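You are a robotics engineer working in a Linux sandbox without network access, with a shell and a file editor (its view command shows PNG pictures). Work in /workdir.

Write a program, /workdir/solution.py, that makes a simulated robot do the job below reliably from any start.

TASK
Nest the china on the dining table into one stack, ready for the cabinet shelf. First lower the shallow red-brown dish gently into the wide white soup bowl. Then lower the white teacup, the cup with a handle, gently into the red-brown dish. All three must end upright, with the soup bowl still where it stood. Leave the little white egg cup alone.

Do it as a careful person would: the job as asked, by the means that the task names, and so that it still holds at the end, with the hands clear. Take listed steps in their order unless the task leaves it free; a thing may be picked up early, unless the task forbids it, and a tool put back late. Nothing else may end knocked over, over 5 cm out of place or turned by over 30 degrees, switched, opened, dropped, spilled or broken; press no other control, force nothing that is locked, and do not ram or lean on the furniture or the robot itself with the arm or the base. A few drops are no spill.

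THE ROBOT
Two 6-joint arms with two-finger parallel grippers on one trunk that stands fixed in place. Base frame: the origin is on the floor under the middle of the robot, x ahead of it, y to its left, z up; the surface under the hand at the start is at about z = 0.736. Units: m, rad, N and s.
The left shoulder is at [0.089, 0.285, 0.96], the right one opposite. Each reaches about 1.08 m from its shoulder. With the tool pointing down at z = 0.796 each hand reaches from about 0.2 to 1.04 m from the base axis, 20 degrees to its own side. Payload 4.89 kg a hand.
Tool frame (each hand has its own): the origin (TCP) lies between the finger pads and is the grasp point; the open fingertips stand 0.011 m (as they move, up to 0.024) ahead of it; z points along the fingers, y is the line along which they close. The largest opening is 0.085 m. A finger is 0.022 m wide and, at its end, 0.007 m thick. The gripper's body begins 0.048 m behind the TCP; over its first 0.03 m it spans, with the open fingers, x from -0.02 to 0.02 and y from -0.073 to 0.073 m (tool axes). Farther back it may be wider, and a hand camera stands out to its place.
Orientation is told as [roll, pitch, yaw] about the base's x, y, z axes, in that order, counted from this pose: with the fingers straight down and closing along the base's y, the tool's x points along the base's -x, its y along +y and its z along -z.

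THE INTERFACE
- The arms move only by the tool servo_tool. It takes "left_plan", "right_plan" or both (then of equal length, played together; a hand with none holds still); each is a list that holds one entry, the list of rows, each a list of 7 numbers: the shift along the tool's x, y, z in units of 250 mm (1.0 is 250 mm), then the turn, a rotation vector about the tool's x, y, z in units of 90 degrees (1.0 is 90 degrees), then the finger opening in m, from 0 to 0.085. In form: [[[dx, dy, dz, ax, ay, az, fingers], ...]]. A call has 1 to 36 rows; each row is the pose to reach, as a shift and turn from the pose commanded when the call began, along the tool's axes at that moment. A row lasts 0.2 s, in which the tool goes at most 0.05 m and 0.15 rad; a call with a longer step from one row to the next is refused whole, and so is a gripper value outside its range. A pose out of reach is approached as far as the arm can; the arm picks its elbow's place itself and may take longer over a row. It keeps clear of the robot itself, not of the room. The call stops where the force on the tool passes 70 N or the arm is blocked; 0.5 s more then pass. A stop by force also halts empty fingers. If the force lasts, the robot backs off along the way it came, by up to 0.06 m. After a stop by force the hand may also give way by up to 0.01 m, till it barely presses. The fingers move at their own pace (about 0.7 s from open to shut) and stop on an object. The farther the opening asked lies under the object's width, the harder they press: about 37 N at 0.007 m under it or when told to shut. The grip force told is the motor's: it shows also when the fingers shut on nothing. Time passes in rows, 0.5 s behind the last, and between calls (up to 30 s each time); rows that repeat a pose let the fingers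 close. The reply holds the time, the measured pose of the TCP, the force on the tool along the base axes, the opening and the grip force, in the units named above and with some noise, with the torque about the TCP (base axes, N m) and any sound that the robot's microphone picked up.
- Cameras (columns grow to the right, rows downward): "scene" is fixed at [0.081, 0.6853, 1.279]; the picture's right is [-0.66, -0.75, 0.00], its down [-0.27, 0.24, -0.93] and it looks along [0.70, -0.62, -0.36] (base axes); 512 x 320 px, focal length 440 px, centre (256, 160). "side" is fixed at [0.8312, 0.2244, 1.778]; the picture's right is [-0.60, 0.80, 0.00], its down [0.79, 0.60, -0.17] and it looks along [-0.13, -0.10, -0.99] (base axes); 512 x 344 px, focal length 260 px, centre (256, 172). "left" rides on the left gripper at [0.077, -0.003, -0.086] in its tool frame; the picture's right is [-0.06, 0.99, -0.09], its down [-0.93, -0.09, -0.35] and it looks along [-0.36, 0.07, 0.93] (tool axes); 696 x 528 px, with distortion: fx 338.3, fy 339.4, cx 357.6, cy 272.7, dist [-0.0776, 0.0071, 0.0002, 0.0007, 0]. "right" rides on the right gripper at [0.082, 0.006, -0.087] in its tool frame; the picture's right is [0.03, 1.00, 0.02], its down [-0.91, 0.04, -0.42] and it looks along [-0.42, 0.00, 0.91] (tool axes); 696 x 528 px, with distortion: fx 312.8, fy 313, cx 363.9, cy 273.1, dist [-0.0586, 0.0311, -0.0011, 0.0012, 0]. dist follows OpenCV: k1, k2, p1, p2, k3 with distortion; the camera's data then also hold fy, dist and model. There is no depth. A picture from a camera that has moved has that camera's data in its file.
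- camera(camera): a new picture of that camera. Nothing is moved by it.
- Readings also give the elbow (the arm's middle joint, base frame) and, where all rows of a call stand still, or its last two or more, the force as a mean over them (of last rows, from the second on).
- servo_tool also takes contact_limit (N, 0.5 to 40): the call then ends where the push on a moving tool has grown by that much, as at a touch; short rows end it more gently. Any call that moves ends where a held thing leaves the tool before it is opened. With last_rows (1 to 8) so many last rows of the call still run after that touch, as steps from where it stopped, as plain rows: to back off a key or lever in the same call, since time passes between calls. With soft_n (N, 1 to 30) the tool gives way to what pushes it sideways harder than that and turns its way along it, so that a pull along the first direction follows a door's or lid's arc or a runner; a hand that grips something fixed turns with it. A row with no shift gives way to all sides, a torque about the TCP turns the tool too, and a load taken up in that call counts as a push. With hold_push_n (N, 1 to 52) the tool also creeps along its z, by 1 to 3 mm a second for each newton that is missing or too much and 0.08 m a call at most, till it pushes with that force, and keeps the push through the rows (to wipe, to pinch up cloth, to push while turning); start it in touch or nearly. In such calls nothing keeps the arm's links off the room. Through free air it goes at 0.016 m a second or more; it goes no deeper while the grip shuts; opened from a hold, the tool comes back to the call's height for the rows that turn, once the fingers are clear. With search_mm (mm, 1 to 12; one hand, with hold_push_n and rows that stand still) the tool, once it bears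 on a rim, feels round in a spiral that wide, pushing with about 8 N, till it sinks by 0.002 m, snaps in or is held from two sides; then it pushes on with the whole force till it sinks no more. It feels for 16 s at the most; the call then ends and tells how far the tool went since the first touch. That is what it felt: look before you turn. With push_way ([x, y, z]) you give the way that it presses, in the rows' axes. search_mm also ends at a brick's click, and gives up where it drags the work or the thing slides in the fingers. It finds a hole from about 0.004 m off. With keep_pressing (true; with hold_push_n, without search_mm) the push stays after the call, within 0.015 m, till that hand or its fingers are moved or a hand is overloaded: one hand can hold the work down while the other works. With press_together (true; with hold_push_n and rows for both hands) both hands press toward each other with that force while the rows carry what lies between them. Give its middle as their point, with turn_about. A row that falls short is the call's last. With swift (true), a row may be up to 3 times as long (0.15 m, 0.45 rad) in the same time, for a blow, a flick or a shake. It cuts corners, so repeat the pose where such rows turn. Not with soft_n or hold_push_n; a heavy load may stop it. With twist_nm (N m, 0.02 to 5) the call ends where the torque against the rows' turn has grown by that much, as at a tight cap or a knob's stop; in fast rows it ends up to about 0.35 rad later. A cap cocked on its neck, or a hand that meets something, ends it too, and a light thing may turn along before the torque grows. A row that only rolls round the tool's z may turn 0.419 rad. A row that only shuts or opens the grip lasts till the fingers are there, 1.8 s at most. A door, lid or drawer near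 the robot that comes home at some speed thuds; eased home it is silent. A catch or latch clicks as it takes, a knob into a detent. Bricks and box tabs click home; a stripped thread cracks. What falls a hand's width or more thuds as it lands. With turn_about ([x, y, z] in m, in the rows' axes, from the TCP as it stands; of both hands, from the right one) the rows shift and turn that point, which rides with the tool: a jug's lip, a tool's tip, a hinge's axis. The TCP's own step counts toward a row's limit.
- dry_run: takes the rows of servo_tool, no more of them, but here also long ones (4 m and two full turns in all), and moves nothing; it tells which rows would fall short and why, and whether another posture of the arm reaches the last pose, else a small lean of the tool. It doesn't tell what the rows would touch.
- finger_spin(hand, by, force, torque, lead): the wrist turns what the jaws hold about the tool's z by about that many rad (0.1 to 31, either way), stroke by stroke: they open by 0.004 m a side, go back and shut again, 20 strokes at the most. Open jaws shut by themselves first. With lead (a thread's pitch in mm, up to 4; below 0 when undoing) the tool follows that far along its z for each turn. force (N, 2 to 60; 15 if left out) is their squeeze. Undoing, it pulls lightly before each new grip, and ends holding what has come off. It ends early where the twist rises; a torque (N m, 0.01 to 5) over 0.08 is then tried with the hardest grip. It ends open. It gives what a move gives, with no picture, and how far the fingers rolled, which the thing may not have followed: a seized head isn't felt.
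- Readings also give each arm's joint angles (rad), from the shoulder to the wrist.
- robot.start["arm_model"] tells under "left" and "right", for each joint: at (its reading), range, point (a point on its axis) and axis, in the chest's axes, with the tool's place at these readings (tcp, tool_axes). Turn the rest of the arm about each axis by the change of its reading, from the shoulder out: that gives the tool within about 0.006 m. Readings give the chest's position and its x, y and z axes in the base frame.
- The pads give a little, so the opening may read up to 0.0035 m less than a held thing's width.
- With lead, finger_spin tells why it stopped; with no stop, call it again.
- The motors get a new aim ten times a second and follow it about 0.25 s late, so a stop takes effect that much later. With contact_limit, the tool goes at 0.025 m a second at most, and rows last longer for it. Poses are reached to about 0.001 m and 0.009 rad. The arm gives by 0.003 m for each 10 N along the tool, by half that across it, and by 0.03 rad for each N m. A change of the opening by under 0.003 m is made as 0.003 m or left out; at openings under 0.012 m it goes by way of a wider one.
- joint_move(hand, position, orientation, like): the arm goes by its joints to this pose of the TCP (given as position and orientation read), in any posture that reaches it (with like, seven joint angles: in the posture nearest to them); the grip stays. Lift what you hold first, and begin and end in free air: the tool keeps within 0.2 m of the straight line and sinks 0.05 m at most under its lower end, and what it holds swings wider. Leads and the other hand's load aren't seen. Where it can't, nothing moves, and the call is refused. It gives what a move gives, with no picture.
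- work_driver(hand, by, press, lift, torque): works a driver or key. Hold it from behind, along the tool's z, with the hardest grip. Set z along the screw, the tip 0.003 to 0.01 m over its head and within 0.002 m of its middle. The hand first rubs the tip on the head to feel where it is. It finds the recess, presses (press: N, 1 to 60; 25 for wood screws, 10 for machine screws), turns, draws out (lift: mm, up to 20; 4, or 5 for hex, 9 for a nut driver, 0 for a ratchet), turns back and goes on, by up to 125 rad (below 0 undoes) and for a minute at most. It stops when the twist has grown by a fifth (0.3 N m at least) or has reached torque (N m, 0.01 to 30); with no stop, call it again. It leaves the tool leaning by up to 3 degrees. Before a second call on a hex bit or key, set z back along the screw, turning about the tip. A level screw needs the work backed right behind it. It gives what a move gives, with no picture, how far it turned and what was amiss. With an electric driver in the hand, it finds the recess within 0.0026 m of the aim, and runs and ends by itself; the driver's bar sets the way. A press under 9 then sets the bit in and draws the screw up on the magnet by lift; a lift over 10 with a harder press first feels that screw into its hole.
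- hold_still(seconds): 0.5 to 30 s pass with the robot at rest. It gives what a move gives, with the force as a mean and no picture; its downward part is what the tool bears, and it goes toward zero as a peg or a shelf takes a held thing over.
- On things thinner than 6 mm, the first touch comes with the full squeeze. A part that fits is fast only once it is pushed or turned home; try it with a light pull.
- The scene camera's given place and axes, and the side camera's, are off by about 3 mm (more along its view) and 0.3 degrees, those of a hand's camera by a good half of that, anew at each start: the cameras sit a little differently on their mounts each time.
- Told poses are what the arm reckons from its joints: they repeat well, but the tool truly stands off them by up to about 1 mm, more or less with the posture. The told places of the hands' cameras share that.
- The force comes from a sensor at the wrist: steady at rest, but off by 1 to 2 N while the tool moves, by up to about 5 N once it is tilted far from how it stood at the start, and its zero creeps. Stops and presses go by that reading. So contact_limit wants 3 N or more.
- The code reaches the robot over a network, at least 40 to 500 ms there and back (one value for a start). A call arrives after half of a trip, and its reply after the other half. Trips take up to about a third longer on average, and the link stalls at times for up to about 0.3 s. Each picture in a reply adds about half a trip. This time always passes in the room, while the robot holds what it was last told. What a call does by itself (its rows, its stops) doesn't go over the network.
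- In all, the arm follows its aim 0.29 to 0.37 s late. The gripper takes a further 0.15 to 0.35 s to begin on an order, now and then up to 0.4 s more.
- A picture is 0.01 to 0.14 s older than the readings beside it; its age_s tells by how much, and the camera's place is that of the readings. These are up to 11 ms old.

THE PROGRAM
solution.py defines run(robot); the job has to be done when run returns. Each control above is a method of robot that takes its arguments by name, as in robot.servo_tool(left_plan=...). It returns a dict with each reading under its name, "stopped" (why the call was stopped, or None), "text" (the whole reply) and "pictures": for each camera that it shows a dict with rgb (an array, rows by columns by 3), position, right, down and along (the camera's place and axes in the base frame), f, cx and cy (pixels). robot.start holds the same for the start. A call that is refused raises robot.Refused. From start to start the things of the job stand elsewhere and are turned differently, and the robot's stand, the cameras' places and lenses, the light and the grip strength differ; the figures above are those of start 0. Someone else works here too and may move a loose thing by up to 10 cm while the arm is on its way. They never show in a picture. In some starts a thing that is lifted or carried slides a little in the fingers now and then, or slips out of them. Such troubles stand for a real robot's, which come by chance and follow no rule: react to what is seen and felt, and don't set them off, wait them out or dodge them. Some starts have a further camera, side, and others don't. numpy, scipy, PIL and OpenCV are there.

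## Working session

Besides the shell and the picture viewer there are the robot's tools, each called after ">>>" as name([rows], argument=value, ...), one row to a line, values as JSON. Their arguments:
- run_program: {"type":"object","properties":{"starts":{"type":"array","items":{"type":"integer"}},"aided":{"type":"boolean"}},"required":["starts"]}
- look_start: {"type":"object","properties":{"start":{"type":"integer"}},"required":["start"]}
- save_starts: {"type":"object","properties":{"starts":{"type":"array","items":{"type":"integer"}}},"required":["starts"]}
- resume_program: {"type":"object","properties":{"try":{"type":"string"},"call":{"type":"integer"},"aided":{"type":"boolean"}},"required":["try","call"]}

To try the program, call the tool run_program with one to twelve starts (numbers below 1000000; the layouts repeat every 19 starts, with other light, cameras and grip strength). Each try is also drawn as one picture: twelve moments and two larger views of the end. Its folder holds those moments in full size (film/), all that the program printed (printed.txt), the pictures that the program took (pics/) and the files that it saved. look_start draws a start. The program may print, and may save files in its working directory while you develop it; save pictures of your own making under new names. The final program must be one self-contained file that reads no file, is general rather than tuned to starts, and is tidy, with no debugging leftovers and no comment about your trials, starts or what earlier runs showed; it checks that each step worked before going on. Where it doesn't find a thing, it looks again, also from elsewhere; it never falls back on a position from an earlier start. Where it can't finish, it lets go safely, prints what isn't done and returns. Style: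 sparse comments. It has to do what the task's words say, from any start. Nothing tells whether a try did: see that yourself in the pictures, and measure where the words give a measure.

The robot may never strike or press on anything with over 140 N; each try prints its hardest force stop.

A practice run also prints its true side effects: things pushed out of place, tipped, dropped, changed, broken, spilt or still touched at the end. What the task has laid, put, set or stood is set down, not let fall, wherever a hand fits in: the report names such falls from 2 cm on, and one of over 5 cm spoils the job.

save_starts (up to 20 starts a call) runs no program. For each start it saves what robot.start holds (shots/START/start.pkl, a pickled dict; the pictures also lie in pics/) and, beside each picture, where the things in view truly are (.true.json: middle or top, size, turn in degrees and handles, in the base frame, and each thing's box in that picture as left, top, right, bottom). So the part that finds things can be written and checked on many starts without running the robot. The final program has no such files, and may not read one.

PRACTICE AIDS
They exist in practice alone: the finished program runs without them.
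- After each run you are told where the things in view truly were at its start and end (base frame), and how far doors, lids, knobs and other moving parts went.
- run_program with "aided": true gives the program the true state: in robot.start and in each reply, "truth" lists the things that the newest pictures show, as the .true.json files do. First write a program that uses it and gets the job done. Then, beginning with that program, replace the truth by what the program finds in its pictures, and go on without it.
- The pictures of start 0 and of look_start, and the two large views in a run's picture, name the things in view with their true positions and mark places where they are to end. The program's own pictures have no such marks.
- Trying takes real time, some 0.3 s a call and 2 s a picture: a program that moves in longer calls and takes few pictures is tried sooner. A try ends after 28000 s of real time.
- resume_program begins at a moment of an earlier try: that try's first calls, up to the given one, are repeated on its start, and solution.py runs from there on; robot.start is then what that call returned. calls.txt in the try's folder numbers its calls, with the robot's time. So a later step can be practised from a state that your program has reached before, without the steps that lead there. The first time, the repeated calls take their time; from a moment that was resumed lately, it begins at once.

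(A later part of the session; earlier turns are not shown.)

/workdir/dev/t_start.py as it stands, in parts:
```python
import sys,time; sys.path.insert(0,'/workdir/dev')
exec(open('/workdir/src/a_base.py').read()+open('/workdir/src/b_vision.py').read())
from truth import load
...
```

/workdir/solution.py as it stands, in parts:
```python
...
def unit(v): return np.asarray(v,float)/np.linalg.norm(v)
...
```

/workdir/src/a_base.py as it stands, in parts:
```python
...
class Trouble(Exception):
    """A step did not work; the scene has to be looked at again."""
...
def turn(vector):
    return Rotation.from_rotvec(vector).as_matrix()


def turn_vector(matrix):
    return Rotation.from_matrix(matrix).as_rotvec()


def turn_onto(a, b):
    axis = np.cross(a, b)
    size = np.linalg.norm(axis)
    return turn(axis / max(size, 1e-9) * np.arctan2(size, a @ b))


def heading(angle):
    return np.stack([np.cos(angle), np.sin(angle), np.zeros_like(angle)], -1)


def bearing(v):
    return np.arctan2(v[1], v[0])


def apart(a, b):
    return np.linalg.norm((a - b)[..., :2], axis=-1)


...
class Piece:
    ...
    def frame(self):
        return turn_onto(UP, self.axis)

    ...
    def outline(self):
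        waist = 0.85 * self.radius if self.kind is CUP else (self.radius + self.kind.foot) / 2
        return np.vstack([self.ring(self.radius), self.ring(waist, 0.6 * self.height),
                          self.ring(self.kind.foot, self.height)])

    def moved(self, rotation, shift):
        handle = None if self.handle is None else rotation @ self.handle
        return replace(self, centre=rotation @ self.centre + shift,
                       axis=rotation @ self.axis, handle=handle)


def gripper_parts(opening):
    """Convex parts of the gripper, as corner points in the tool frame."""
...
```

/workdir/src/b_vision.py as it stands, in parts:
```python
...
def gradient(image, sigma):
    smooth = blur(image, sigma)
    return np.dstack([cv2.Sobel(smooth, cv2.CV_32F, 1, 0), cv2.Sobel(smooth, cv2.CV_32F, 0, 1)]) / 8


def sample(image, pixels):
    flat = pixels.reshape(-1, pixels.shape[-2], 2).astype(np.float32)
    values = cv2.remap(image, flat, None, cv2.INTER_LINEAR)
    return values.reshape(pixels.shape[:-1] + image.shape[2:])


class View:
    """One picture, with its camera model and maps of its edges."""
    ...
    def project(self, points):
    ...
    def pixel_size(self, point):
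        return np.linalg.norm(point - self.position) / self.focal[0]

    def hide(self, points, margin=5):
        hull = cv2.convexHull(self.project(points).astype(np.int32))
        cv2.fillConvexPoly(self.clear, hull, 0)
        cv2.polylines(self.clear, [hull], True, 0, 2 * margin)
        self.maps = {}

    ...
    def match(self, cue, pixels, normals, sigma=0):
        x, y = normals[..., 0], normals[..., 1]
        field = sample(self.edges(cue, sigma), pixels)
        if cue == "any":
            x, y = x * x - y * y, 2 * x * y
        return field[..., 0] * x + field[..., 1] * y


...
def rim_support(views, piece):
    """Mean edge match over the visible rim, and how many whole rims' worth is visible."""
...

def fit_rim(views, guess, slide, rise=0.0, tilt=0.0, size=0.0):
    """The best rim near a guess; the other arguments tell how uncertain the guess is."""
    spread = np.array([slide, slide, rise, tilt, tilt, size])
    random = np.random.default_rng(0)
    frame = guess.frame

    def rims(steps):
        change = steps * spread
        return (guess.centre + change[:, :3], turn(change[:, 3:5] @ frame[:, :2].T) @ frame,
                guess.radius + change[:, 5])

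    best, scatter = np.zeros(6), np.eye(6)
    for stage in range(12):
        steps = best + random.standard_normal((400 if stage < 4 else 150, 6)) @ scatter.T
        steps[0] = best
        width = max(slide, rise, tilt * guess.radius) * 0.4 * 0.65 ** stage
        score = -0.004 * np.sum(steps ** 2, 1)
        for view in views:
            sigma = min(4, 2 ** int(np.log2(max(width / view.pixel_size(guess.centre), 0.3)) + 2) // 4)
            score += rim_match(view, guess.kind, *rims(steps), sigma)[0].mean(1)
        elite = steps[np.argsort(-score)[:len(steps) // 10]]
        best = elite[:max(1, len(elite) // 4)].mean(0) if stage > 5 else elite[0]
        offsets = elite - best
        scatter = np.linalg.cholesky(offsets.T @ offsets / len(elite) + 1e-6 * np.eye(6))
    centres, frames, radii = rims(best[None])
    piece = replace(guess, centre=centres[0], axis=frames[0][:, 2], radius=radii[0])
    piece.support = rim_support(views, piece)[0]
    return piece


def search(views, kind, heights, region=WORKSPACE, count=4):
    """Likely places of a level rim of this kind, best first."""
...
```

```bash
cd /workdir; python3 - <<'E'
s=open('src/b_vision.py').read()
s=s.replace('''def fit_rim(views, guess, slide, rise=0.0, tilt=0.0, size=0.0):''','''def fit_rim(views, guess, slide, rise=0.0, tilt=0.0, size=0.0, pivot=None):''')
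s=s.replace('''    frame = guess.frame

    def rims(steps):
        change = steps * spread
        return (guess.centre + change[:, :3], turn(change[:, 3:5] @ frame[:, :2].T) @ frame,
                guess.radius + change[:, 5])
''','''    frame = guess.frame
    pivot = guess.centre if pivot is None else pivot

    def rims(steps):
        change = steps * spread
        tilts = turn(change[:, 3:5] @ frame[:, :2].T)
        return (pivot + tilts @ (guess.centre - pivot) + change[:, :3], tilts @ frame,
                guess.radius + change[:, 5])
''')
s+='''def find_handle(views, cup):
    """The direction in which a handle-shaped loop meets most edges outside the cup's body."""
    angles = np.radians(np.arange(0, 360, 4.0))
    spokes = heading(angles) @ cup.frame.T
    arc = np.linspace(-1.75, 1.75, 25)
    out = cup.radius + 0.003 + (HANDLE_REACH - 0.007) * np.maximum(np.cos(arc), 0) ** 0.6
    depth = 0.026 + 0.016 * np.sin(arc)
    loops = cup.centre + out[:, None] * spokes[:, None] - depth[:, None] * cup.axis
    score = np.zeros(len(angles))
    for view in views:
        body = np.ones(view.grey.shape, np.float32)
        hull = cv2.convexHull(view.project(cup.outline()).astype(np.int32))
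        cv2.fillConvexPoly(body, hull, 0)
        cv2.polylines(body, [hull], True, 0, 7)
        pixels = view.project(loops)
        across = unit(np.gradient(pixels, axis=1) + 1e-9)[..., ::-1] * [-1, 1]
        for way in (-1, 1):
            border = pixels + way * across * 0.0035 / view.pixel_size(cup.centre)
            score += (view.match("any", border, across, 1.5) * sample(body, border)).mean(1)
    return spokes[np.argmax(score + 0.5 * (np.roll(score, 1) + np.roll(score, -1)))]


'''
open('src/b_vision.py','w').write(s)
E
cat > src/c_arm.py <<'E'
def between(start, end, step, angle_step=0.1):
    """Evenly spaced poses from one pose (position, rotation) to another."""
    twist = turn_vector(end[1] @ start[1].T)
    count = int(max(1, np.ceil(np.linalg.norm(end[0] - start[0]) / step),
                    np.ceil(np.linalg.norm(twist) / angle_step)))
    return [(start[0] + share * (end[0] - start[0]), turn(share * twist) @ start[1])
            for share in np.arange(1, count + 1) / count]


def shifted(pose, shift):
    return pose[0] + shift, pose[1]


def backed(pose, distance):
    return shifted(pose, -distance * pose[1][:, 2])


def clearance(points, radii, piece):
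    """The least distance between a set of balls and a piece."""
    local = (points - piece.centre) @ piece.frame
    profile = np.column_stack([np.hypot(local[:, 0], local[:, 1]), local[:, 2]])
    if piece.kind in (DISH, BOWL):
        rim = np.array([piece.radius - piece.kind.wall / 2, 0.0])
        wall = np.array([piece.kind.foot, -piece.height]) - rim
        share = np.clip((profile - rim) @ wall / (wall @ wall), 0, 1)
        distance = np.linalg.norm(profile - rim - share[:, None] * wall, axis=1) - piece.kind.wall / 2
    else:
        radius = piece.radius + (HANDLE_REACH if piece.kind is CUP else 0.003)
        beyond = np.column_stack([profile[:, 0] - radius,
                                  np.maximum(profile[:, 1], -piece.height - profile[:, 1])])
        distance = np.linalg.norm(np.maximum(beyond, 0), axis=1)
    return np.min(distance - radii)


class Arm:
    """Kinematics, motion and camera of one arm."""

    def __init__(self, robot, side):
        self.robot, self.side, self.reading = robot, side, robot.start
        self.grip = WIDE_OPEN
        model = robot.start["arm_model"][side]
        chest, origin = np.array(robot.start["chest axes"]), np.array(robot.start["chest position"])
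        self.live = np.linalg.norm(model["axis"], axis=1) > 0.5
        self.home = np.array(model["at"])[self.live]
        self.limits = np.array(model["range"])[self.live]
        self.axes = unit(np.array(model["axis"])[self.live] @ chest)
        self.points = np.array(model["point"])[self.live] @ chest + origin
        self.home_pose = (np.array(model["tcp"]) @ chest + origin,
                          Rotation.from_matrix((np.array(model["tool_axes"]) @ chest).T).as_matrix())
        self.base = self.points[0]
        camera = View(robot.start["pictures"][side])
        position, rotation = self.pose
        self.camera_place = (camera.position - position) @ rotation
        self.camera_axes = rotation.T @ camera.axes

    @property
    def pose(self):
        angles = self.reading[self.side + "_orientation"]
        return (np.array(self.reading[self.side + "_position"]),
                Rotation.from_euler("xyz", angles).as_matrix() @ TOOL_DOWN)

    @property
    def joints(self):
        return np.array(self.reading[self.side + "_joint angles"])[self.live]

    @property
    def opening(self):
        return self.reading[self.side + "_opening"]

    def forward(self, joints):
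        rotation, shift, axes, points = np.eye(3), np.zeros(3), [], []
        turns = turn(self.axes * (joints - self.home)[:, None])
        for axis, point, step in zip(self.axes, self.points, turns):
            axes.append(rotation @ axis)
            points.append(rotation @ point + shift)
            shift = shift + rotation @ (point - step @ point)
            rotation = rotation @ step
        pose = rotation @ self.home_pose[0] + shift, rotation @ self.home_pose[1]
        return pose, np.array(axes), np.array(points)

    def solve(self, pose):
        """Joint angles for a pose, well clear of limits and singular postures, or None."""
        position, rotation = pose
        if np.linalg.norm(position - self.base) > 1.12:
            return None
        joints = self.home.copy()
        joints[0] += self.axes[0, 2] * (bearing(position - self.base)
                                        - bearing(self.home_pose[0] - self.base))
        for _ in range(25):
            (at, turned), axes, points = self.forward(joints)
            error = np.r_[position - at, 0.25 * (rotation[:, 2] - turned[:, 2])]
            if np.linalg.norm(error) < 5e-4:
                break
            slope = np.hstack([np.cross(axes, at - points), 0.25 * np.cross(axes, turned[:, 2])])[:5]
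            step = np.linalg.solve(slope @ slope.T + 1e-4 * np.eye(5), slope @ error)
            joints[:5] += step * min(1, 0.5 / np.abs(step).max())
            joints[2] = max(joints[2], 0.1)
        else:
            return None
        joints[5] = (joints[5] + turn_vector(rotation @ turned.T) @ axes[5] + np.pi) % (2 * np.pi) - np.pi
        inside = np.all((joints > self.limits[:, 0] + 0.1) & (joints < self.limits[:, 1] - 0.1))
        return joints if inside and abs(joints[4] - np.pi / 2) < 1.2 and joints[3] > 0.2 else None

    def solve_path(self, poses):
        """Joint angles along a path that the arm can follow without a jump, or None."""
        path = []
        for pose in poses:
            joints = self.solve(pose)
            if joints is None or (path and np.abs(joints - path[-1]).max() > 1.5):
                return None
            path.append(joints)
        return path

    @staticmethod
    def strain(joints):
        return (6 * max(0, 0.7 - joints[2]) ** 2 + 2 * max(0, abs(joints[4] - np.pi / 2) - 0.6) ** 2
                + 2 * max(0, 0.9 - joints[3]) ** 2 + 2 * max(0, abs(joints[5]) - 2.6) ** 2)

    def body(self, joints, opening):
        """Balls (centres, radii) that cover the hand, its camera and the forearm."""
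        (position, rotation), _, points = self.forward(joints)
        dots = np.vstack([((2 * part[:, None] + part) / 3).reshape(-1, 3)
                          for part in gripper_parts(opening)])
        balls = np.array([[0, 0, -0.1], [0, 0, -0.15], [0, 0, -0.2], [0, 0, -0.24],
                          self.camera_place - 0.012 * self.camera_axes[:, 2]])
        links = [points[4], *(points[3] + share * (points[2] - points[3]) for share in (0, 0.2, 0.4))]
        centres = np.vstack([np.vstack([dots, balls]) @ rotation.T + position, links])
        return centres, np.r_[np.zeros(len(dots)), 0.045, 0.045, 0.05, 0.06, 0.035, [0.06] * 4]

    def lowest(self, joints, opening):
        centres, radii = self.body(joints, opening)
        return np.min(centres[:, 2] - radii)

    def follow(self, poses, **options):
        """Run through poses, a row each. Returns the reason of a stop, if there was one."""
        for first in range(0, len(poses), 24):
            position, rotation = self.pose
            part = poses[first:first + 24]
            rows = [[*((p - position) @ rotation / 0.25).tolist(),
                     *(turn_vector(rotation.T @ r) / (np.pi / 2)).tolist(), float(self.grip)]
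                    for p, r in part]
            try:
                self.reading = self.robot.servo_tool(**{self.side + "_plan": [rows]}, **options)
            except self.robot.Refused as refusal:
                raise Trouble(f"the {self.side} arm's move was refused: {refusal}")
            if self.reading["stopped"]:
                return self.reading["stopped"]
            position, rotation = self.pose
            if (np.linalg.norm(position - part[-1][0]) > 0.009
                    or np.linalg.norm(turn_vector(rotation.T @ part[-1][1])) > 0.05):
                raise Trouble(f"the {self.side} arm fell short of its aim")
        return None

    def run_through(self, poses):
        stop = self.follow(poses + poses[-1:])
        if stop:
            raise Trouble(f"the {self.side} arm was stopped: {stop}")

    def go(self, *poses, step=0.025):
        path = [self.pose]
        for pose in poses:
            path += between(path[-1], pose, step)
        self.run_through(path[1:])

    def feel(self, pose, step, force):
        """Go slowly in a straight line. True if something was touched on the way."""
        return bool(self.follow(between(self.pose, pose, step), contact_limit=force))

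    def set_grip(self, opening):
        self.grip = opening
        self.follow([self.pose] * 5)

    def travel(self, pose, floor):
        """Swing to a pose by the joints, arching so that the hand stays above the floor level."""
        goal, start = self.solve(pose), self.joints
        if goal is None:
            raise Trouble(f"the {self.side} arm cannot reach its aim")
        floor = min(floor, self.lowest(start, self.grip), self.lowest(goal, self.grip)) - 0.005
        shares = np.linspace(0, 1, 121)[:, None]
        for arch in np.arange(0, 0.7, 0.1):
            path = start + shares * (goal - start) - arch * np.sin(np.pi * shares) * [0, 1, 0, 0, 0, 0]
            if min(self.lowest(joints, self.grip) for joints in path[::6]) >= floor:
                break
        poses, last = [], self.pose
        for nearer, ahead in zip(path[1:], [*path[2:], goal]):
            position, rotation = self.forward(ahead)[0]
            if (np.linalg.norm(position - last[0]) > 0.038
                    or np.linalg.norm(turn_vector(rotation.T @ last[1])) > 0.12):
                poses += between(last, self.forward(nearer)[0], 0.042, 0.13)
                last = poses[-1]
        self.run_through(poses + between(last, pose, 0.042, 0.13))

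    def viewpoint(self, target, azimuth, slant, distance, floor):
        """The handiest pose that shows the target in the picture's part above the fingers."""
        ray = np.sin(slant) * heading(azimuth) - np.cos(slant) * UP
        in_tool = self.camera_axes @ unit(np.array([0.0, -0.3, 1.0]))
        upright = turn_onto(TOOL_DOWN @ in_tool, ray) @ TOOL_DOWN
        options = []
        for roll in np.radians(np.arange(0, 360, 20)):
            rotation = turn(roll * ray) @ upright
            pose = target - distance * ray - rotation @ self.camera_place, rotation
            joints = self.solve(pose)
            if joints is not None and self.lowest(joints, self.grip) > floor:
                options.append((self.strain(joints) + 0.2 * np.linalg.norm(joints - self.joints), pose))
        return min(options, key=lambda option: option[0])[1] if options else None

    def look(self):
        view = View(self.robot.camera(camera=self.side)["pictures"][self.side])
        position, rotation = self.pose
        for part in gripper_parts(self.opening):
            view.hide(part @ rotation.T + position)
        return view


E
cat > src/d_job.py <<'E'
Grasp = namedtuple("Grasp", "arm azimuth lean flip")
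LEAST_SUPPORT = {DISH: 0.5, BOWL: 0.3, CUP: 0.3}
DISH_SEAT = 0.021
STANDOFF = 0.045


def grasp_pose(piece, grasp):
    """The tool pose that pinches the wall; a lean swings the tool within the wall's plane."""
    kind, lean = piece.kind, grasp.lean
    out = piece.frame @ heading(grasp.azimuth)
    tangent = np.cross(piece.axis, out)
    across = grasp.flip * (np.cos(kind.flare) * out - np.sin(kind.flare) * piece.axis)
    down = -np.sin(kind.flare) * out - np.cos(kind.flare) * piece.axis
    ahead = np.cos(lean) * down + np.sin(lean) * tangent
    centring = np.sin(lean) * (kind.pinch - 0.011 * abs(np.tan(lean))) / 2
    position = (piece.centre + (piece.radius - kind.wall / 2) * out - centring * tangent
                + (kind.pinch - TIP_AHEAD) * ahead)
    return position, np.column_stack([np.cross(across, ahead), across, ahead])


def in_hand(piece, pose):
    return piece.moved(pose[1].T, -pose[1].T @ pose[0])


def in_room(held, pose):
    return held.moved(pose[1], pose[0])


def holding_pose(held, rotation, centre):
    return centre - rotation @ held.centre, rotation


def levelled(held, rotation, yaw=0.0):
    return turn(yaw * UP) @ turn_onto(rotation @ held.axis, UP) @ rotation


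class Job:
    def __init__(self, robot):
        self.robot = robot
        self.arms = [Arm(robot, side) for side in SIDES]
        self.fixed_cameras = [name for name in robot.start["pictures"] if name not in SIDES]
        self.active = None
        self.table = TABLE_ABOUT
        self.table_known = False
        self.pieces = {}
        self.held = None
        self.failed_grasps = []
        self.surveys = 0
        self.dish_done = False

    @property
    def safe_level(self):
        return self.table + 0.11

    def others(self, *kinds):
        return [piece for kind, piece in self.pieces.items() if kind not in kinds]

    def rise(self, arm):
        missing = self.safe_level - arm.lowest(arm.joints, arm.opening)
        if missing > 0.005:
            arm.go(shifted(arm.pose, missing * UP), step=0.015)

    def park(self, arm):
        self.rise(arm)
        outward = np.sign(arm.base[1])
        place = np.array([arm.base[0] + 0.38, arm.base[1] + 0.1 * outward, self.table + 0.33])
        arm.travel((place, TOOL_DOWN), self.safe_level)

    def use(self, arm):
        """One arm works at a time; the other waits at its own side."""
        if arm is not self.active:
            for other in self.arms:
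                if other is not arm and self.active in (None, other):
                    self.park(other)
            self.active = arm
        self.rise(arm)

    def fixed_views(self):
        return [View(self.robot.camera(camera=name)["pictures"][name]) for name in self.fixed_cameras]

    def view_from(self, arm, target, choices):
        """Look at the target from the first of (azimuth, slant, distance) that the arm reaches."""
        for azimuth, slant, distance in choices:
            pose = arm.viewpoint(target, bearing(target - arm.base) + azimuth, slant, distance,
                                 self.safe_level)
            if pose is not None:
                self.use(arm)
                arm.travel(pose, self.safe_level)
                return [arm.look()]
        return []

    def survey(self):
        """Find all pieces roughly. Each new survey looks from somewhere else."""
        swing = (0.0, 0.4, -0.4)[self.surveys % 3]
        self.surveys += 1
        views = []
        for arm in sorted(self.arms[::-1], key=lambda arm: arm is not self.active):
            arm.grip = WIDE_OPEN
            for x, y, slant in ((0.5, 0.1, 0.3), (0.92, 0.22, 0.55)):
                target = np.array([x, y * np.sign(arm.base[1]), self.table])
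                views += self.view_from(arm, target, [(swing, slant, 0.5), (0.0, slant, 0.5)])
        views += self.fixed_views()
        self.pieces = {}
        self.candidates = {}
        rises = np.arange(0, 0.03, 0.007) if self.table_known else np.arange(-0.018, 0.02, 0.006)
        found = search(views, DISH, self.table + DISH.height + rises)
        dish = max((fit_rim(views, piece, 0.004, 0.005, 0.1 * self.table_known, 0.002) for piece in found[:2]),
                   key=lambda piece: piece.support)
        self.pieces[DISH] = dish
        if not self.table_known:
            self.table = dish.centre[2] - dish.height
        for view in views:
            view.hide(dish.outline(), margin=2)
        for kind in (BOWL, CUP, EGG_CUP):
            found = search(views, kind, self.table + kind.height + np.array([-0.004, 0, 0.004]), count=12)
            found = [piece for piece in found if all(
                apart(piece.centre, other.centre) > 0.8 * (piece.radius + other.radius)
                for other in self.others(kind) if (kind, other.kind) != (BOWL, DISH))]
            if found:
                self.pieces[kind] = fit_rim(views, found[0], 0.003, 0.003, 0, 0.001)

    def nearest_arm(self, point):
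        return min(self.arms, key=lambda arm: apart(point, arm.base) - 0.05 * (arm is self.active))

    def close_views(self, point):
        arm = self.nearest_arm(point)
        views = []
        for choices in ([(0.9, 0.6, 0.27), (0.6, 0.7, 0.3), (0.4, 0.8, 0.36)],
                        [(-0.9, 0.6, 0.27), (-0.6, 0.7, 0.3), (-0.4, 0.8, 0.36)],
                        [(0.0, slant, distance) for slant in (0.0, 0.2, 0.4, 0.6) for distance in (0.24, 0.3)]):
            views += self.view_from(arm, point, choices)
        if len(views) < 2:
            raise Trouble("a piece stands out of reach")
        return views

    def measure(self, kind, views, guess, tilt=0.0):
        piece = fit_rim(views, guess, 0.005, 0.004, tilt, 0.002)
        if piece.support < LEAST_SUPPORT[kind]:
            raise Trouble(f"the {kind.name} is not where it was expected")
        self.pieces[kind] = piece
        return piece

    def inspect(self, kind):
        """Measure a piece from close by."""
        if kind not in self.pieces:
            raise Trouble(f"the {kind.name} was not found")
        guess = self.pieces[kind]
        views = self.close_views(guess.centre)
        piece = self.measure(kind, views, guess, 0.1 if guess.tilt > 0 else 0.0)
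        if kind is CUP:
            piece.handle = find_handle(views, piece)
        if kind is DISH and not self.table_known:
            self.table, self.table_known = piece.centre[2] - piece.height, True
        return piece

    def track(self, view, kind):
        """Update a piece's place from one new picture."""
        piece = fit_rim([view], self.pieces[kind], 0.004)
        if piece.support < LEAST_SUPPORT[kind]:
            raise Trouble(f"the {kind.name} has moved")
        self.pieces[kind] = piece
        return piece

    def seat(self, piece):
        """Where the piece's rim centre belongs in the stack."""
        if piece.kind is DISH:
            bowl = self.pieces[BOWL]
            return bowl.centre + (DISH_SEAT + piece.height - bowl.height) * UP
        dish = self.pieces[DISH]
        return dish.centre - (dish.height - DISH_FLOOR) * dish.axis + piece.height * UP

    def carry_level(self, piece):
        return max(other.outline()[:, 2].max() for other in self.others(piece.kind)) + 0.015 + piece.height

    def room(self, arm, joints, opening, pieces):
        centres, radii = arm.body(joints, opening)
        return min([clearance(centres, radii, piece) for piece in pieces] + [1.0])

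    def plan_carry(self, arm, held, start):
        """The cheapest turn about the vertical with which the held piece reaches its seat."""
        seat, options = self.seat(held), []
        hover = np.r_[seat[:2], max(self.carry_level(held), seat[2] + 0.03)]
        bystanders = self.others(held.kind, BOWL) if held.kind is DISH else self.others(CUP)
        for yaw in np.radians(np.arange(-120, 121, 15)):
            rotation = levelled(held, start[1], yaw)
            joints = arm.solve(holding_pose(held, rotation, seat))
            if joints is not None:
                room = self.room(arm, joints, 0.02, bystanders)
                if room > 0.003:
                    options.append((arm.strain(joints) + 0.15 * abs(yaw) + 30 * max(0, 0.025 - room), rotation))
        for cost, rotation in sorted(options, key=lambda option: option[0]):
            path = [holding_pose(held, turned, centre) for centre, turned in
                    between((in_room(held, start).centre, start[1]), (hover, rotation), 0.02, 0.08)]
            if arm.solve_path([start] + path[::3] + [path[-1], holding_pose(held, rotation, seat)]):
                return cost, path
        return np.inf, None

    def grasp_cost(self, piece, grasp):
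        arm, pose = grasp.arm, grasp_pose(piece, grasp)
        out = piece.frame @ heading(grasp.azimuth)
        if piece.handle is not None and out @ piece.handle > 0.5:
            return np.inf
        joints = arm.solve(pose)
        if joints is None or arm.lowest(joints, piece.kind.gap) < self.table + 0.004:
            return np.inf
        room = self.room(arm, joints, piece.kind.gap, self.others(piece.kind))
        if room < 0.003:
            return np.inf
        sight = unit(pose[0] + pose[1] @ arm.camera_place - piece.centre) @ piece.axis
        return (arm.strain(joints) + grasp.lean ** 2 + 40 * max(0, 0.03 - room) + 3 * max(0, 0.45 - sight)
                + 0.05 * np.linalg.norm(joints - arm.joints) + 0.1 * (arm is not self.active)
                + (0 if piece.handle is None else max(0, out @ piece.handle))
                + sum(0.5 for kind, failed in self.failed_grasps if kind is piece.kind
                      and failed.arm is arm and np.cos(failed.azimuth - grasp.azimuth) > 0.9))

    def approach_poses(self, piece, grasp):
        pose = grasp_pose(piece, grasp)
        near = backed(pose, STANDOFF)
        return shifted(near, max(0.03, self.safe_level + 0.03 - near[0][2]) * UP), near, pose

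    def lifted(self, piece, pose):
        return shifted(pose, max(0.02, self.carry_level(piece) - piece.centre[2]) * UP)

    def plan_grasp(self, piece):
        leans = (0, 20) if piece.kind is DISH else (0, 15, 25, 35, 45, 55)
        grasps = [Grasp(arm, azimuth, np.radians(lean), flip) for arm in self.arms
                  if apart(piece.centre, arm.base) < 1.16
                  for azimuth in np.radians(np.arange(0, 360, 15))
                  for lean in {*leans, *(-lean for lean in leans)} for flip in (1, -1)]
        best, least = None, np.inf
        for cost, grasp in sorted(((self.grasp_cost(piece, grasp), grasp) for grasp in grasps),
                                  key=lambda option: option[0])[:60]:
            if cost >= least:
                break
            arm, poses = grasp.arm, self.approach_poses(piece, grasp)
            lifted = self.lifted(piece, poses[-1])
            path = arm.solve_path([*poses, lifted])
            if path and all(self.room(arm, joints, piece.kind.gap, self.others(piece.kind)) > 0.003
                            for joints in path):
                cost += self.plan_carry(arm, in_hand(piece, poses[-1]), lifted)[0]
                if cost < least:
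                    best, least = grasp, cost
        if best is None:
            raise Trouble(f"there is no clear way to take the {piece.kind.name}")
        return best

    def pick(self, kind):
        piece = self.pieces[kind]
        grasp = self.plan_grasp(piece)
        arm = grasp.arm
        self.use(arm)
        arm.grip = kind.gap
        arm.travel(self.approach_poses(piece, grasp)[0], self.safe_level)
        piece = self.track(arm.look(), kind)
        self.failed_grasps.append((kind, grasp))
        arm.go(self.approach_poses(piece, grasp)[1], step=0.015)
        piece = self.track(arm.look(), kind)
        _, near, pose = self.approach_poses(piece, grasp)
        arm.go(near)
        try:
            if arm.feel(pose, 0.004, 4):
                raise Trouble(f"the fingers met something on the way to the {kind.name}")
            piece = self.track(arm.look(), kind)
            if np.linalg.norm(grasp_pose(piece, grasp)[0] - arm.pose[0]) > 0.006:
                raise Trouble(f"the {kind.name}'s wall is not between the fingers")
            arm.set_grip(0.0)
            if not 0.002 < arm.opening < 0.016:
                raise Trouble(f"the fingers did not close on the {kind.name}'s wall")
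        except Trouble:
            arm.set_grip(kind.gap)
            arm.go(near, step=0.01)
            raise
        self.failed_grasps.pop()
        self.held = in_hand(piece, grasp_pose(piece, grasp))
        arm.go(self.lifted(piece, arm.pose), step=0.01)
        self.check_hold(arm.look())

    def check_hold(self, view):
        """Measure how the piece now sits in the fingers."""
        arm, kind = self.active, self.held.kind
        if arm.opening < 0.002:
            raise Trouble(f"the {kind.name} slipped out of the fingers")
        piece = fit_rim([view], in_room(self.held, arm.pose), 0.003, 0.003, 0.08, pivot=arm.pose[0])
        if piece.support > LEAST_SUPPORT[kind]:
            self.held = in_hand(piece, arm.pose)
        view.hide(in_room(self.held, arm.pose).outline())

    def place(self):
        arm, kind = self.active, self.held.kind
        under = BOWL if kind is DISH else DISH
        path = self.plan_carry(arm, self.held, arm.pose)[1]
        if path is None:
            raise Trouble(f"the {under.name} is out of reach")
        arm.run_through(path)
        for height in (0.025, 0.012):
            view = arm.look()
            self.check_hold(view)
            self.track(view, under)
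            rotation = levelled(self.held, arm.pose[1])
            seat = self.seat(self.held)
            if kind is DISH:
                # Off centre and higher, which leaves room for the outer finger.
                away = rotation @ self.held.centre
                seat = seat + 0.007 * heading(bearing(away)) + 0.009 * UP
            aim = holding_pose(self.held, rotation, seat)
            arm.go((np.r_[aim[0][:2], arm.pose[0][2]], rotation), shifted(aim, height * UP), step=0.006)
        if not arm.feel(shifted(aim, -0.01 * UP), 0.0008, 3):
            raise Trouble(f"the {kind.name} did not come to rest in the {under.name}")
        if arm.opening < 0.002:
            raise Trouble(f"the {kind.name} slipped out of the fingers")
        self.pieces[kind] = in_room(self.held, arm.pose)
        self.let_go()

    def let_go(self):
        arm, held = self.active, self.held
        if held.kind is DISH:
            inward = np.sign(held.centre[1]) * arm.pose[1][:, 1]
            arm.go(shifted(arm.pose, 0.0015 * inward))
            arm.set_grip(max(0.0125, arm.opening + 0.004))
        else:
            arm.set_grip(0.024)
        self.held = None
        arm.go(backed(arm.pose, held.kind.pinch + 0.012), step=0.002 if held.kind is DISH else 0.005)
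        self.rise(arm)

    def press_level(self, dish):
        """Press the high side of the rim down with the shut fingertips."""
        high = unit(UP - dish.axis[2] * dish.axis)
        spot = dish.centre + (dish.radius - 0.003) * high
        options = []
        for arm in self.arms:
            side = np.cross(heading(bearing(spot - arm.base)), UP)
            for lean in (0.0, 0.25, 0.5):
                for yaw in np.radians(np.arange(0, 360, 30)):
                    rotation = turn(lean * side) @ turn(yaw * UP) @ TOOL_DOWN
                    pose = spot - TIP_AHEAD * rotation[:, 2], rotation
                    path = arm.solve_path([pose, shifted(pose, 0.06 * UP)])
                    if path and self.room(arm, path[0], 0.0, self.others(DISH, BOWL)) > 0.015:
                        options.append((arm.strain(path[0]) + 2 * lean
                                        + 0.1 * np.linalg.norm(path[0] - arm.joints), arm, pose))
        if not options:
            return
        _, arm, pose = min(options, key=lambda option: option[0])
        self.use(arm)
        arm.grip = 0.0
        arm.travel(shifted(pose, 0.06 * UP), self.safe_level)
        self.track(arm.look(), DISH)
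        pose = shifted(pose, self.pieces[DISH].centre - dish.centre)
        arm.go(shifted(pose, 0.008 * UP), step=0.01)
        arm.feel(shifted(pose, (dish.centre[2] - spot[2]) * UP), 0.001, 6)
        self.rise(arm)

    def inspect_stack(self):
        """Measure the dish and the bowl, and tell whether the one lies in the other."""
        views = self.close_views(self.pieces[DISH].centre)
        dish = self.measure(DISH, views, self.pieces[DISH], 0.15)
        for view in views:
            view.hide(dish.outline(), margin=3)
        bowl = self.measure(BOWL, views, self.pieces[BOWL])
        return apart(dish.centre, bowl.centre) < 0.025 and abs(dish.centre[2] - self.seat(dish)[2]) < 0.012

    def seat_dish(self):
        for presses in range(4):
            if not self.inspect_stack():
                raise Trouble("the dish does not lie in the soup bowl")
            dish = self.pieces[DISH]
            if dish.tilt < np.radians(3) or presses == 3:
                break
            self.press_level(dish)
            self.pieces[DISH] = replace(dish, axis=UP)

    def work(self):
        self.survey()
        if BOWL not in self.pieces or apart(self.pieces[DISH].centre, self.pieces[BOWL].centre) > 0.03:
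            self.inspect(BOWL)
            self.inspect(DISH)
            self.pick(DISH)
            self.place()
        self.seat_dish()
        self.dish_done = True
        self.inspect(CUP)
        self.pick(CUP)
        self.place()
        views = self.close_views(self.pieces[CUP].centre)
        self.measure(CUP, views, self.pieces[CUP], 0.1)

    def recover(self):
        if self.held is not None:
            self.held = None
            self.active.set_grip(0.03)
        self.rise(self.active)


def run(robot):
    job = Job(robot)
    for _ in range(4):
        try:
            job.work()
            break
        except Trouble as trouble:
            print("Trouble:", trouble)
            job.recover()
    job.park(job.active)
E
cat > dev/debug.py <<'E'


# ---------------- development logging ----------------
import pickle as _pk, json as _js
_S = {'truth': {}, 'pics': [], 'last': None, 'n': 0}
np.set_printoptions(precision=1, suppress=True)
def _tru(kind):
    t = _S['truth'].get({'dish': 'tapas dish', 'soup bowl': 'soup bowl', 'teacup': 'teacup', 'egg cup': 'egg cup'}[kind.name])
    if not t: return None
    c = np.array(t['centre'], float); c[2] += t['size'][2] / 2 - 0.001
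    if kind is CUP: c -= 0.012 * heading(np.radians(t['yaw']))
    return c, t
class _Rob:
    def __init__(s, r): s.r = r; s.start = r.start; s.Refused = r.Refused; s.note(r.start)
    def note(s, x):
        for t in x.get('truth', []):
            if 'centre' in t:
                o = _S['truth'].get(t['name'])
                _S['truth'][t['name']] = t
        if 'time_s' in x: _S['last'] = x
    def __getattr__(s, k):
        def f(**kw):
            x = getattr(s.r, k)(**kw); _S['n'] += 1; s.note(x)
            if x.get('stopped'): print('   stop', _S['n'], x['stopped'], x.get('left_wrist_force'), x.get('right_wrist_force'))
            for l in x['text'].split('\n'):
                if any(w in l for w in ('sound', 'heard', 'short')): print('   text', _S['n'], l[:200])
            if k == 'camera':
                L = _S['last']; c = kw['camera']
                _S['pics'].append(dict(n=_S['n'], cam=c, truth=dict(_S['truth']), pos=L.get(c + '_position'), ori=L.get(c + '_orientation'), op=L.get(c + '_opening'), phase=list(_S.get('stack', []))))
            return x
        return f
_fit = fit_rim
def fit_rim(views, guess, *a, **k):
    p = _fit(views, guess, *a, **k); t = _tru(p.kind)
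    e = f"err {(p.centre - t[0]) * 1000} ttilt {t[1]['tilt']}" if t else f'at {p.centre * 1000}'
    print(f"   fit#{_S['n']} {p.kind.name[:4]} v{len(views)} {e} tilt {np.degrees(p.tilt):.1f} r {p.radius * 1000:.1f} s {p.support:.2f} vis {rim_support(views, p)[1]:.2f} d {(p.centre - guess.centre) * 1000}")
    return p
_fh = find_handle
def find_handle(views, cup):
    h = _fh(views, cup); t = _tru(CUP)
    print(f"   handle {np.degrees(bearing(h)):.0f} true {t[1]['yaw'] if t else None}")
    return h
def _state():
    return ' '.join(f"{k[:4]} {t['centre']} t{t['tilt']}" for k, t in _S['truth'].items() if k in ('tapas dish', 'soup bowl', 'teacup'))
def _wrap(name):
    f = getattr(Job, name)
    def g(self, *a, **k):
        _S.setdefault('stack', []).append(name)
        a_ = self.active
        print(f"{name} #{_S['n']} t={_S['last']['time_s']} {a_.side[0] + ' op ' + str(a_.opening) if a_ else ''} | {_state()}")
        try:
            r = f(self, *a, **k)
        finally:
            _S['stack'].pop()
        if name == 'plan_grasp': print('   grasp', r.arm.side, np.degrees([r.azimuth, r.lean]), r.flip)
        return r
    setattr(Job, name, g)
for _n in ('survey', 'inspect', 'plan_grasp', 'place', 'let_go', 'press_level', 'inspect_stack', 'recover', 'check_hold'):
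    if hasattr(Job, _n): _wrap(_n)
_run = run
def run(robot):
    try:
        _run(_Rob(robot))
    finally:
        _pk.dump(_S['pics'], open('log.pkl', 'wb'))
        print('END', _S['last']['time_s'], _state())
E
cat > build.sh <<'E'
#!/bin/bash
cd /workdir
if [ "$1" = dev ]; then cat src/*.py dev/debug.py > solution.py; else cat src/*.py > solution.py; fi
python3 -c "import ast;ast.parse(open('solution.py').read())" && wc -l solution.py
E
chmod +x build.sh; ./build.sh dev
```

```text
1016 solution.py
```

>>> run_program(starts=[0], aided=true)

```text
start 0: the program ran to its end; ended at 196 s after 94 calls; force stops 0; side effects: none; picture: runs/006_start0/film.png
truly, at the start (base frame, m): tapas dish middle [0.667, -0.042, 0.753], turned 40.0 degrees; soup bowl top [0.794, 0.139, 0.741], turned 55.0 degrees; teacup middle [0.998, 0.38, 0.767], turned -40.0 degrees; terracotta dish top [0.667, -0.042, 0.741], turned 40.0 degrees
truly, at the end (base frame, m): tapas dish middle [0.794, 0.139, 0.773], turned 45.0 degrees; soup bowl top [0.794, 0.139, 0.741], turned 54.0 degrees; teacup middle [0.798, 0.13, 0.792], turned -48.0 degrees; terracotta dish top [0.794, 0.14, 0.761], turned 45.0 degrees
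 op 0.0 | tapa [0.794, 0.139, 0.773] t2 teac [0.998, 0.38, 0.767] t0 soup [0.794, 0.139, 0.762] t0
   fit#62 dish v3 err [-1.9  2.  -1.3] ttilt 2 tilt 2.2 r 71.7 s 0.97 vis 3.00 d [ 0.4  1.7 -0.4]
   fit#62 soup v3 err [-2.1  2.3 -0.4] ttilt 0 tilt 0.0 r 81.0 s 0.64 vis 3.00 d [0.  0.7 0.1]
inspect #62 t=126.4 l op 0.0 | tapa [0.794, 0.139, 0.773] t2 teac [0.998, 0.38, 0.767] t0 soup [0.794, 0.139, 0.762] t0
   fit#68 teac v3 err [-0.8  1.6  0.5] ttilt 0 tilt 0.0 r 44.9 s 0.52 vis 3.00 d [ 1.5  2.  -0. ]
   handle -40 true -40.0
plan_grasp #68 t=138.4 l op 0.0 | tapa [0.794, 0.139, 0.773] t2 teac [0.998, 0.38, 0.767] t0 soup [0.794, 0.139, 0.762] t0
   grasp left [195.   0.] -1
   fit#70 teac v1 err [-1.6  0.4  0.5] ttilt 0 tilt 0.0 r 44.9 s 0.56 vis 0.87 d [-0.8 -1.2  0. ]
   fit#72 teac v1 err [-1.3  0.4  0.5] ttilt 0 tilt 0.0 r 44.9 s 0.57 vis 0.79 d [0.2 0.  0. ]
   fit#75 teac v1 err [-1.1  0.3  0.5] ttilt 0 tilt 0.0 r 44.9 s 0.49 vis 0.70 d [ 0.3 -0.1  0. ]
check_hold #78 t=158.8 l op 0.0063 | tapa [0.794, 0.139, 0.773] t2 teac [0.994, 0.378, 0.835] t1 soup [0.794, 0.139, 0.762] t0
   fit#78 teac v1 err [ 0.6 -0.1 -0.1] ttilt 1 tilt 1.1 r 44.9 s 0.52 vis 0.58 d [-2.5 -2.9 -2.3]
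place #78 t=158.8 l op 0.0063 | tapa [0.794, 0.139, 0.773] t2 teac [0.994, 0.378, 0.835] t1 soup [0.794, 0.139, 0.762] t0
check_hold #80 t=163.9 l op 0.0063 | tapa [0.794, 0.139, 0.773] t2 teac [0.801, 0.135, 0.838] t1 soup [0.794, 0.139, 0.762] t0
   fit#80 teac v1 err [ 0.6 -0.7 -0.2] ttilt 1 tilt 0.5 r 44.9 s 0.51 vis 0.58 d [ 0.1  0.1 -0.1]
   fit#80 dish v1 err [-2.1  0.9 -1.3] ttilt 2 tilt 2.2 r 71.7 s 1.00 vis 0.55 d [-0.2 -1.   0. ]
check_hold #82 t=166.8 l op 0.0063 | tapa [0.794, 0.139, 0.773] t2 teac [0.802, 0.133, 0.818] t0 soup [0.794, 0.139, 0.762] t0
   fit#82 teac v1 err [ 0.3 -0.3 -1.7] ttilt 0 tilt 1.7 r 44.9 s 0.51 vis 0.56 d [ 0.1 -0.2 -0.8]
   fit#82 dish v1 err [-2.3  0.9 -1.3] ttilt 2 tilt 2.2 r 71.7 s 0.99 vis 0.54 d [-0.2 -0.1  0. ]
   stop 84 stopped in row 19 (left hand): the force on the tool changed by as much as was asked; the commanded pose now lies on the row's line, as far along as the tool got [0.0, -0.4, -0.4] [0.0, -0.4, -0.1]
let_go #84 t=173.9 l op 0.0056 | tapa [0.794, 0.139, 0.773] t2 teac [0.801, 0.131, 0.794] t2 soup [0.794, 0.139, 0.762] t0
   fit#93 teac v3 err [-2.2  1.1  0.9] ttilt 2 tilt 1.6 r 44.5 s 0.75 vis 3.00 d [-5.2 -0.6  0.6]
END 195.7 tapa [0.794, 0.139, 0.773] t2 teac [0.798, 0.13, 0.792] t2 soup [0.794, 0.139, 0.762] t0
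```

```bash
cd /workdir; cut -c1-170 runs/006_start0/printed.txt | head -48
```

```text
survey #0 t=0.0  | tapa [0.667, -0.042, 0.753] t0 teac [0.998, 0.38, 0.767] t0
   fit#12 dish v6 err [-0.3 -1.  -5.5] ttilt 0 tilt 0.0 r 71.4 s 0.88 vis 4.78 d [-1.3  1.   2.5]
   fit#12 dish v6 err [-0.5 -0.2 -4.3] ttilt 0 tilt 0.0 r 71.3 s 0.87 vis 4.77 d [  8.5 -16.2 -14.3]
   fit#12 soup v6 err [-1.2 -0.9 -3.4] ttilt 0 tilt 0.0 r 81.5 s 0.54 vis 5.26 d [-1.2  0.1  1.8]
   fit#12 teac v6 err [-2.3 -0.4  0.6] ttilt 0 tilt 0.0 r 43.8 s 0.48 vis 4.25 d [-1.4 -0.7  1.7]
   fit#12 egg  v6 at [974.9 -22.8 780.7] tilt 0.0 r 22.2 s 0.50 vis 5.00 d [-1.1  1.2  0.9]
inspect #12 t=19.6 l op 0.0851 | tapa [0.667, -0.042, 0.753] t0 teac [0.998, 0.38, 0.767] t0 soup [0.794, 0.139, 0.762] t0
   fit#18 soup v3 err [-2.1  0.4  0.3] ttilt 0 tilt 0.0 r 80.2 s 0.61 vis 3.00 d [-0.9  1.3  3.7]
inspect #18 t=38.3 l op 0.0851 | tapa [0.667, -0.042, 0.753] t0 teac [0.998, 0.38, 0.767] t0 soup [0.794, 0.139, 0.762] t0
   fit#24 dish v3 err [-2.   1.3 -1.6] ttilt 0 tilt 0.0 r 71.3 s 0.97 vis 3.00 d [-1.7  2.4  3.9]
plan_grasp #24 t=49.2 l op 0.0851 | tapa [0.667, -0.042, 0.753] t0 teac [0.998, 0.38, 0.767] t0 soup [0.794, 0.139, 0.762] t0
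   grasp left [210.   0.] -1
   fit#26 dish v1 err [-2.5  0.6 -1.6] ttilt 0 tilt 0.0 r 71.3 s 0.95 vis 0.88 d [-0.5 -0.7  0. ]
   fit#28 dish v1 err [-2.3  0.4 -1.6] ttilt 0 tilt 0.0 r 71.3 s 0.96 vis 0.82 d [ 0.2 -0.2  0. ]
   fit#31 dish v1 err [-2.1  0.5 -1.6] ttilt 0 tilt 0.0 r 71.3 s 0.87 vis 0.76 d [0.2 0.1 0. ]
check_hold #34 t=67.4 l op 0.0038 | tapa [0.665, -0.034, 0.82] t4 teac [0.998, 0.38, 0.767] t0 soup [0.794, 0.139, 0.762] t0
   fit#34 dish v1 err [-3.9 -0.1  0.4] ttilt 4 tilt 4.3 r 71.3 s 0.92 vis 0.67 d [-4.1  6.7 -8.3]
place #34 t=67.4 l op 0.0038 | tapa [0.665, -0.034, 0.82] t4 teac [0.998, 0.38, 0.767] t0 soup [0.794, 0.139, 0.762] t0
check_hold #36 t=71.5 l op 0.0038 | tapa [0.796, 0.14, 0.823] t3 teac [0.998, 0.38, 0.767] t0 soup [0.794, 0.139, 0.762] t0
   fit#36 dish v1 err [-1.   1.7 -1.3] ttilt 3 tilt 3.0 r 71.3 s 0.96 vis 0.68 d [ 3.6  1.5 -8.2]
   fit#36 soup v1 err [-4.4 -0.2  0.3] ttilt 0 tilt 0.0 r 80.2 s 0.67 vis 0.40 d [-2.3 -0.7  0. ]
check_hold #38 t=74.1 l op 0.0038 | tapa [0.797, 0.142, 0.811] t1 teac [0.998, 0.38, 0.767] t0 soup [0.794, 0.139, 0.762] t0
   fit#38 dish v1 err [-0.6  1.6 -2.9] ttilt 1 tilt 0.5 r 71.3 s 0.97 vis 0.68 d [ 0.9  0.5 -1.4]
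   fit#38 soup v1 err [-4.5 -0.6  0.3] ttilt 0 tilt 0.0 r 80.2 s 0.67 vis 0.36 d [-0.1 -0.3  0. ]
   stop 41 stopped in row 4 (left hand): the force on the tool changed by as much as was asked; the commanded pose now lies on the row's line, as far along as the tool go
let_go #41 t=84.6 l op 0.0038 | tapa [0.795, 0.141, 0.777] t1 teac [0.998, 0.38, 0.767] t0 soup [0.794, 0.139, 0.762] t0
inspect_stack #45 t=94.6 l op 0.0129 | tapa [0.793, 0.137, 0.774] t4 teac [0.998, 0.38, 0.767] t0 soup [0.794, 0.139, 0.762] t0
   fit#51 dish v3 err [-1.2  2.3 -1.9] ttilt 4 tilt 3.7 r 71.7 s 0.98 vis 3.00 d [-3.  -3.4 -3.2]
   fit#51 soup v3 err [-2.2  1.6 -0.5] ttilt 0 tilt 0.0 r 80.7 s 0.64 vis 2.87 d [ 2.4  2.1 -0.8]
press_level #51 t=103.6 l op 0.0129 | tapa [0.793, 0.137, 0.774] t4 teac [0.998, 0.38, 0.767] t0 soup [0.794, 0.139, 0.762] t0
   fit#53 dish v1 err [-1.   2.3 -1.9] ttilt 4 tilt 3.7 r 71.7 s 0.99 vis 1.00 d [0.2 0.1 0. ]
inspect_stack #56 t=115.7 l op 0.0 | tapa [0.794, 0.139, 0.773] t2 teac [0.998, 0.38, 0.767] t0 soup [0.794, 0.139, 0.762] t0
   fit#62 dish v3 err [-1.9  2.  -1.3] ttilt 2 tilt 2.2 r 71.7 s 0.97 vis 3.00 d [ 0.4  1.7 -0.4]
   fit#62 soup v3 err [-2.1  2.3 -0.4] ttilt 0 tilt 0.0 r 81.0 s 0.64 vis 3.00 d [0.  0.7 0.1]
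inspect #62 t=126.4 l op 0.0 | tapa [0.794, 0.139, 0.773] t2 teac [0.998, 0.38, 0.767] t0 soup [0.794, 0.139, 0.762] t0
   fit#68 teac v3 err [-0.8  1.6  0.5] ttilt 0 tilt 0.0 r 44.9 s 0.52 vis 3.00 d [ 1.5  2.  -0. ]
   handle -40 true -40.0
plan_grasp #68 t=138.4 l op 0.0 | tapa [0.794, 0.139, 0.773] t2 teac [0.998, 0.38, 0.767] t0 soup [0.794, 0.139, 0.762] t0
   grasp left [195.   0.] -1
   fit#70 teac v1 err [-1.6  0.4  0.5] ttilt 0 tilt 0.0 r 44.9 s 0.56 vis 0.87 d [-0.8 -1.2  0. ]
   fit#72 teac v1 err [-1.3  0.4  0.5] ttilt 0 tilt 0.0 r 44.9 s 0.57 vis 0.79 d [0.2 0.  0. ]
   fit#75 teac v1 err [-1.1  0.3  0.5] ttilt 0 tilt 0.0 r 44.9 s 0.49 vis 0.70 d [ 0.3 -0.1  0. ]
check_hold #78 t=158.8 l op 0.0063 | tapa [0.794, 0.139, 0.773] t2 teac [0.994, 0.378, 0.835] t1 soup [0.794, 0.139, 0.762] t0
   fit#78 teac v1 err [ 0.6 -0.1 -0.1] ttilt 1 tilt 1.1 r 44.9 s 0.52 vis 0.58 d [-2.5 -2.9 -2.3]
place #78 t=158.8 l op 0.0063 | tapa [0.794, 0.139, 0.773] t2 teac [0.994, 0.378, 0.835] t1 soup [0.794, 0.139, 0.762] t0
check_hold #80 t=163.9 l op 0.0063 | tapa [0.794, 0.139, 0.773] t2 teac [0.801, 0.135, 0.838] t1 soup [0.794, 0.139, 0.762] t0
   fit#80 teac v1 err [ 0.6 -0.7 -0.2] ttilt 1 tilt 0.5 r 44.9 s 0.51 vis 0.58 d [ 0.1  0.1 -0.1]
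   fit#80 dish v1 err [-2.1  0.9 -1.3] ttilt 2 tilt 2.2 r 71.7 s 1.00 vis 0.55 d [-0.2 -1.   0. ]
```

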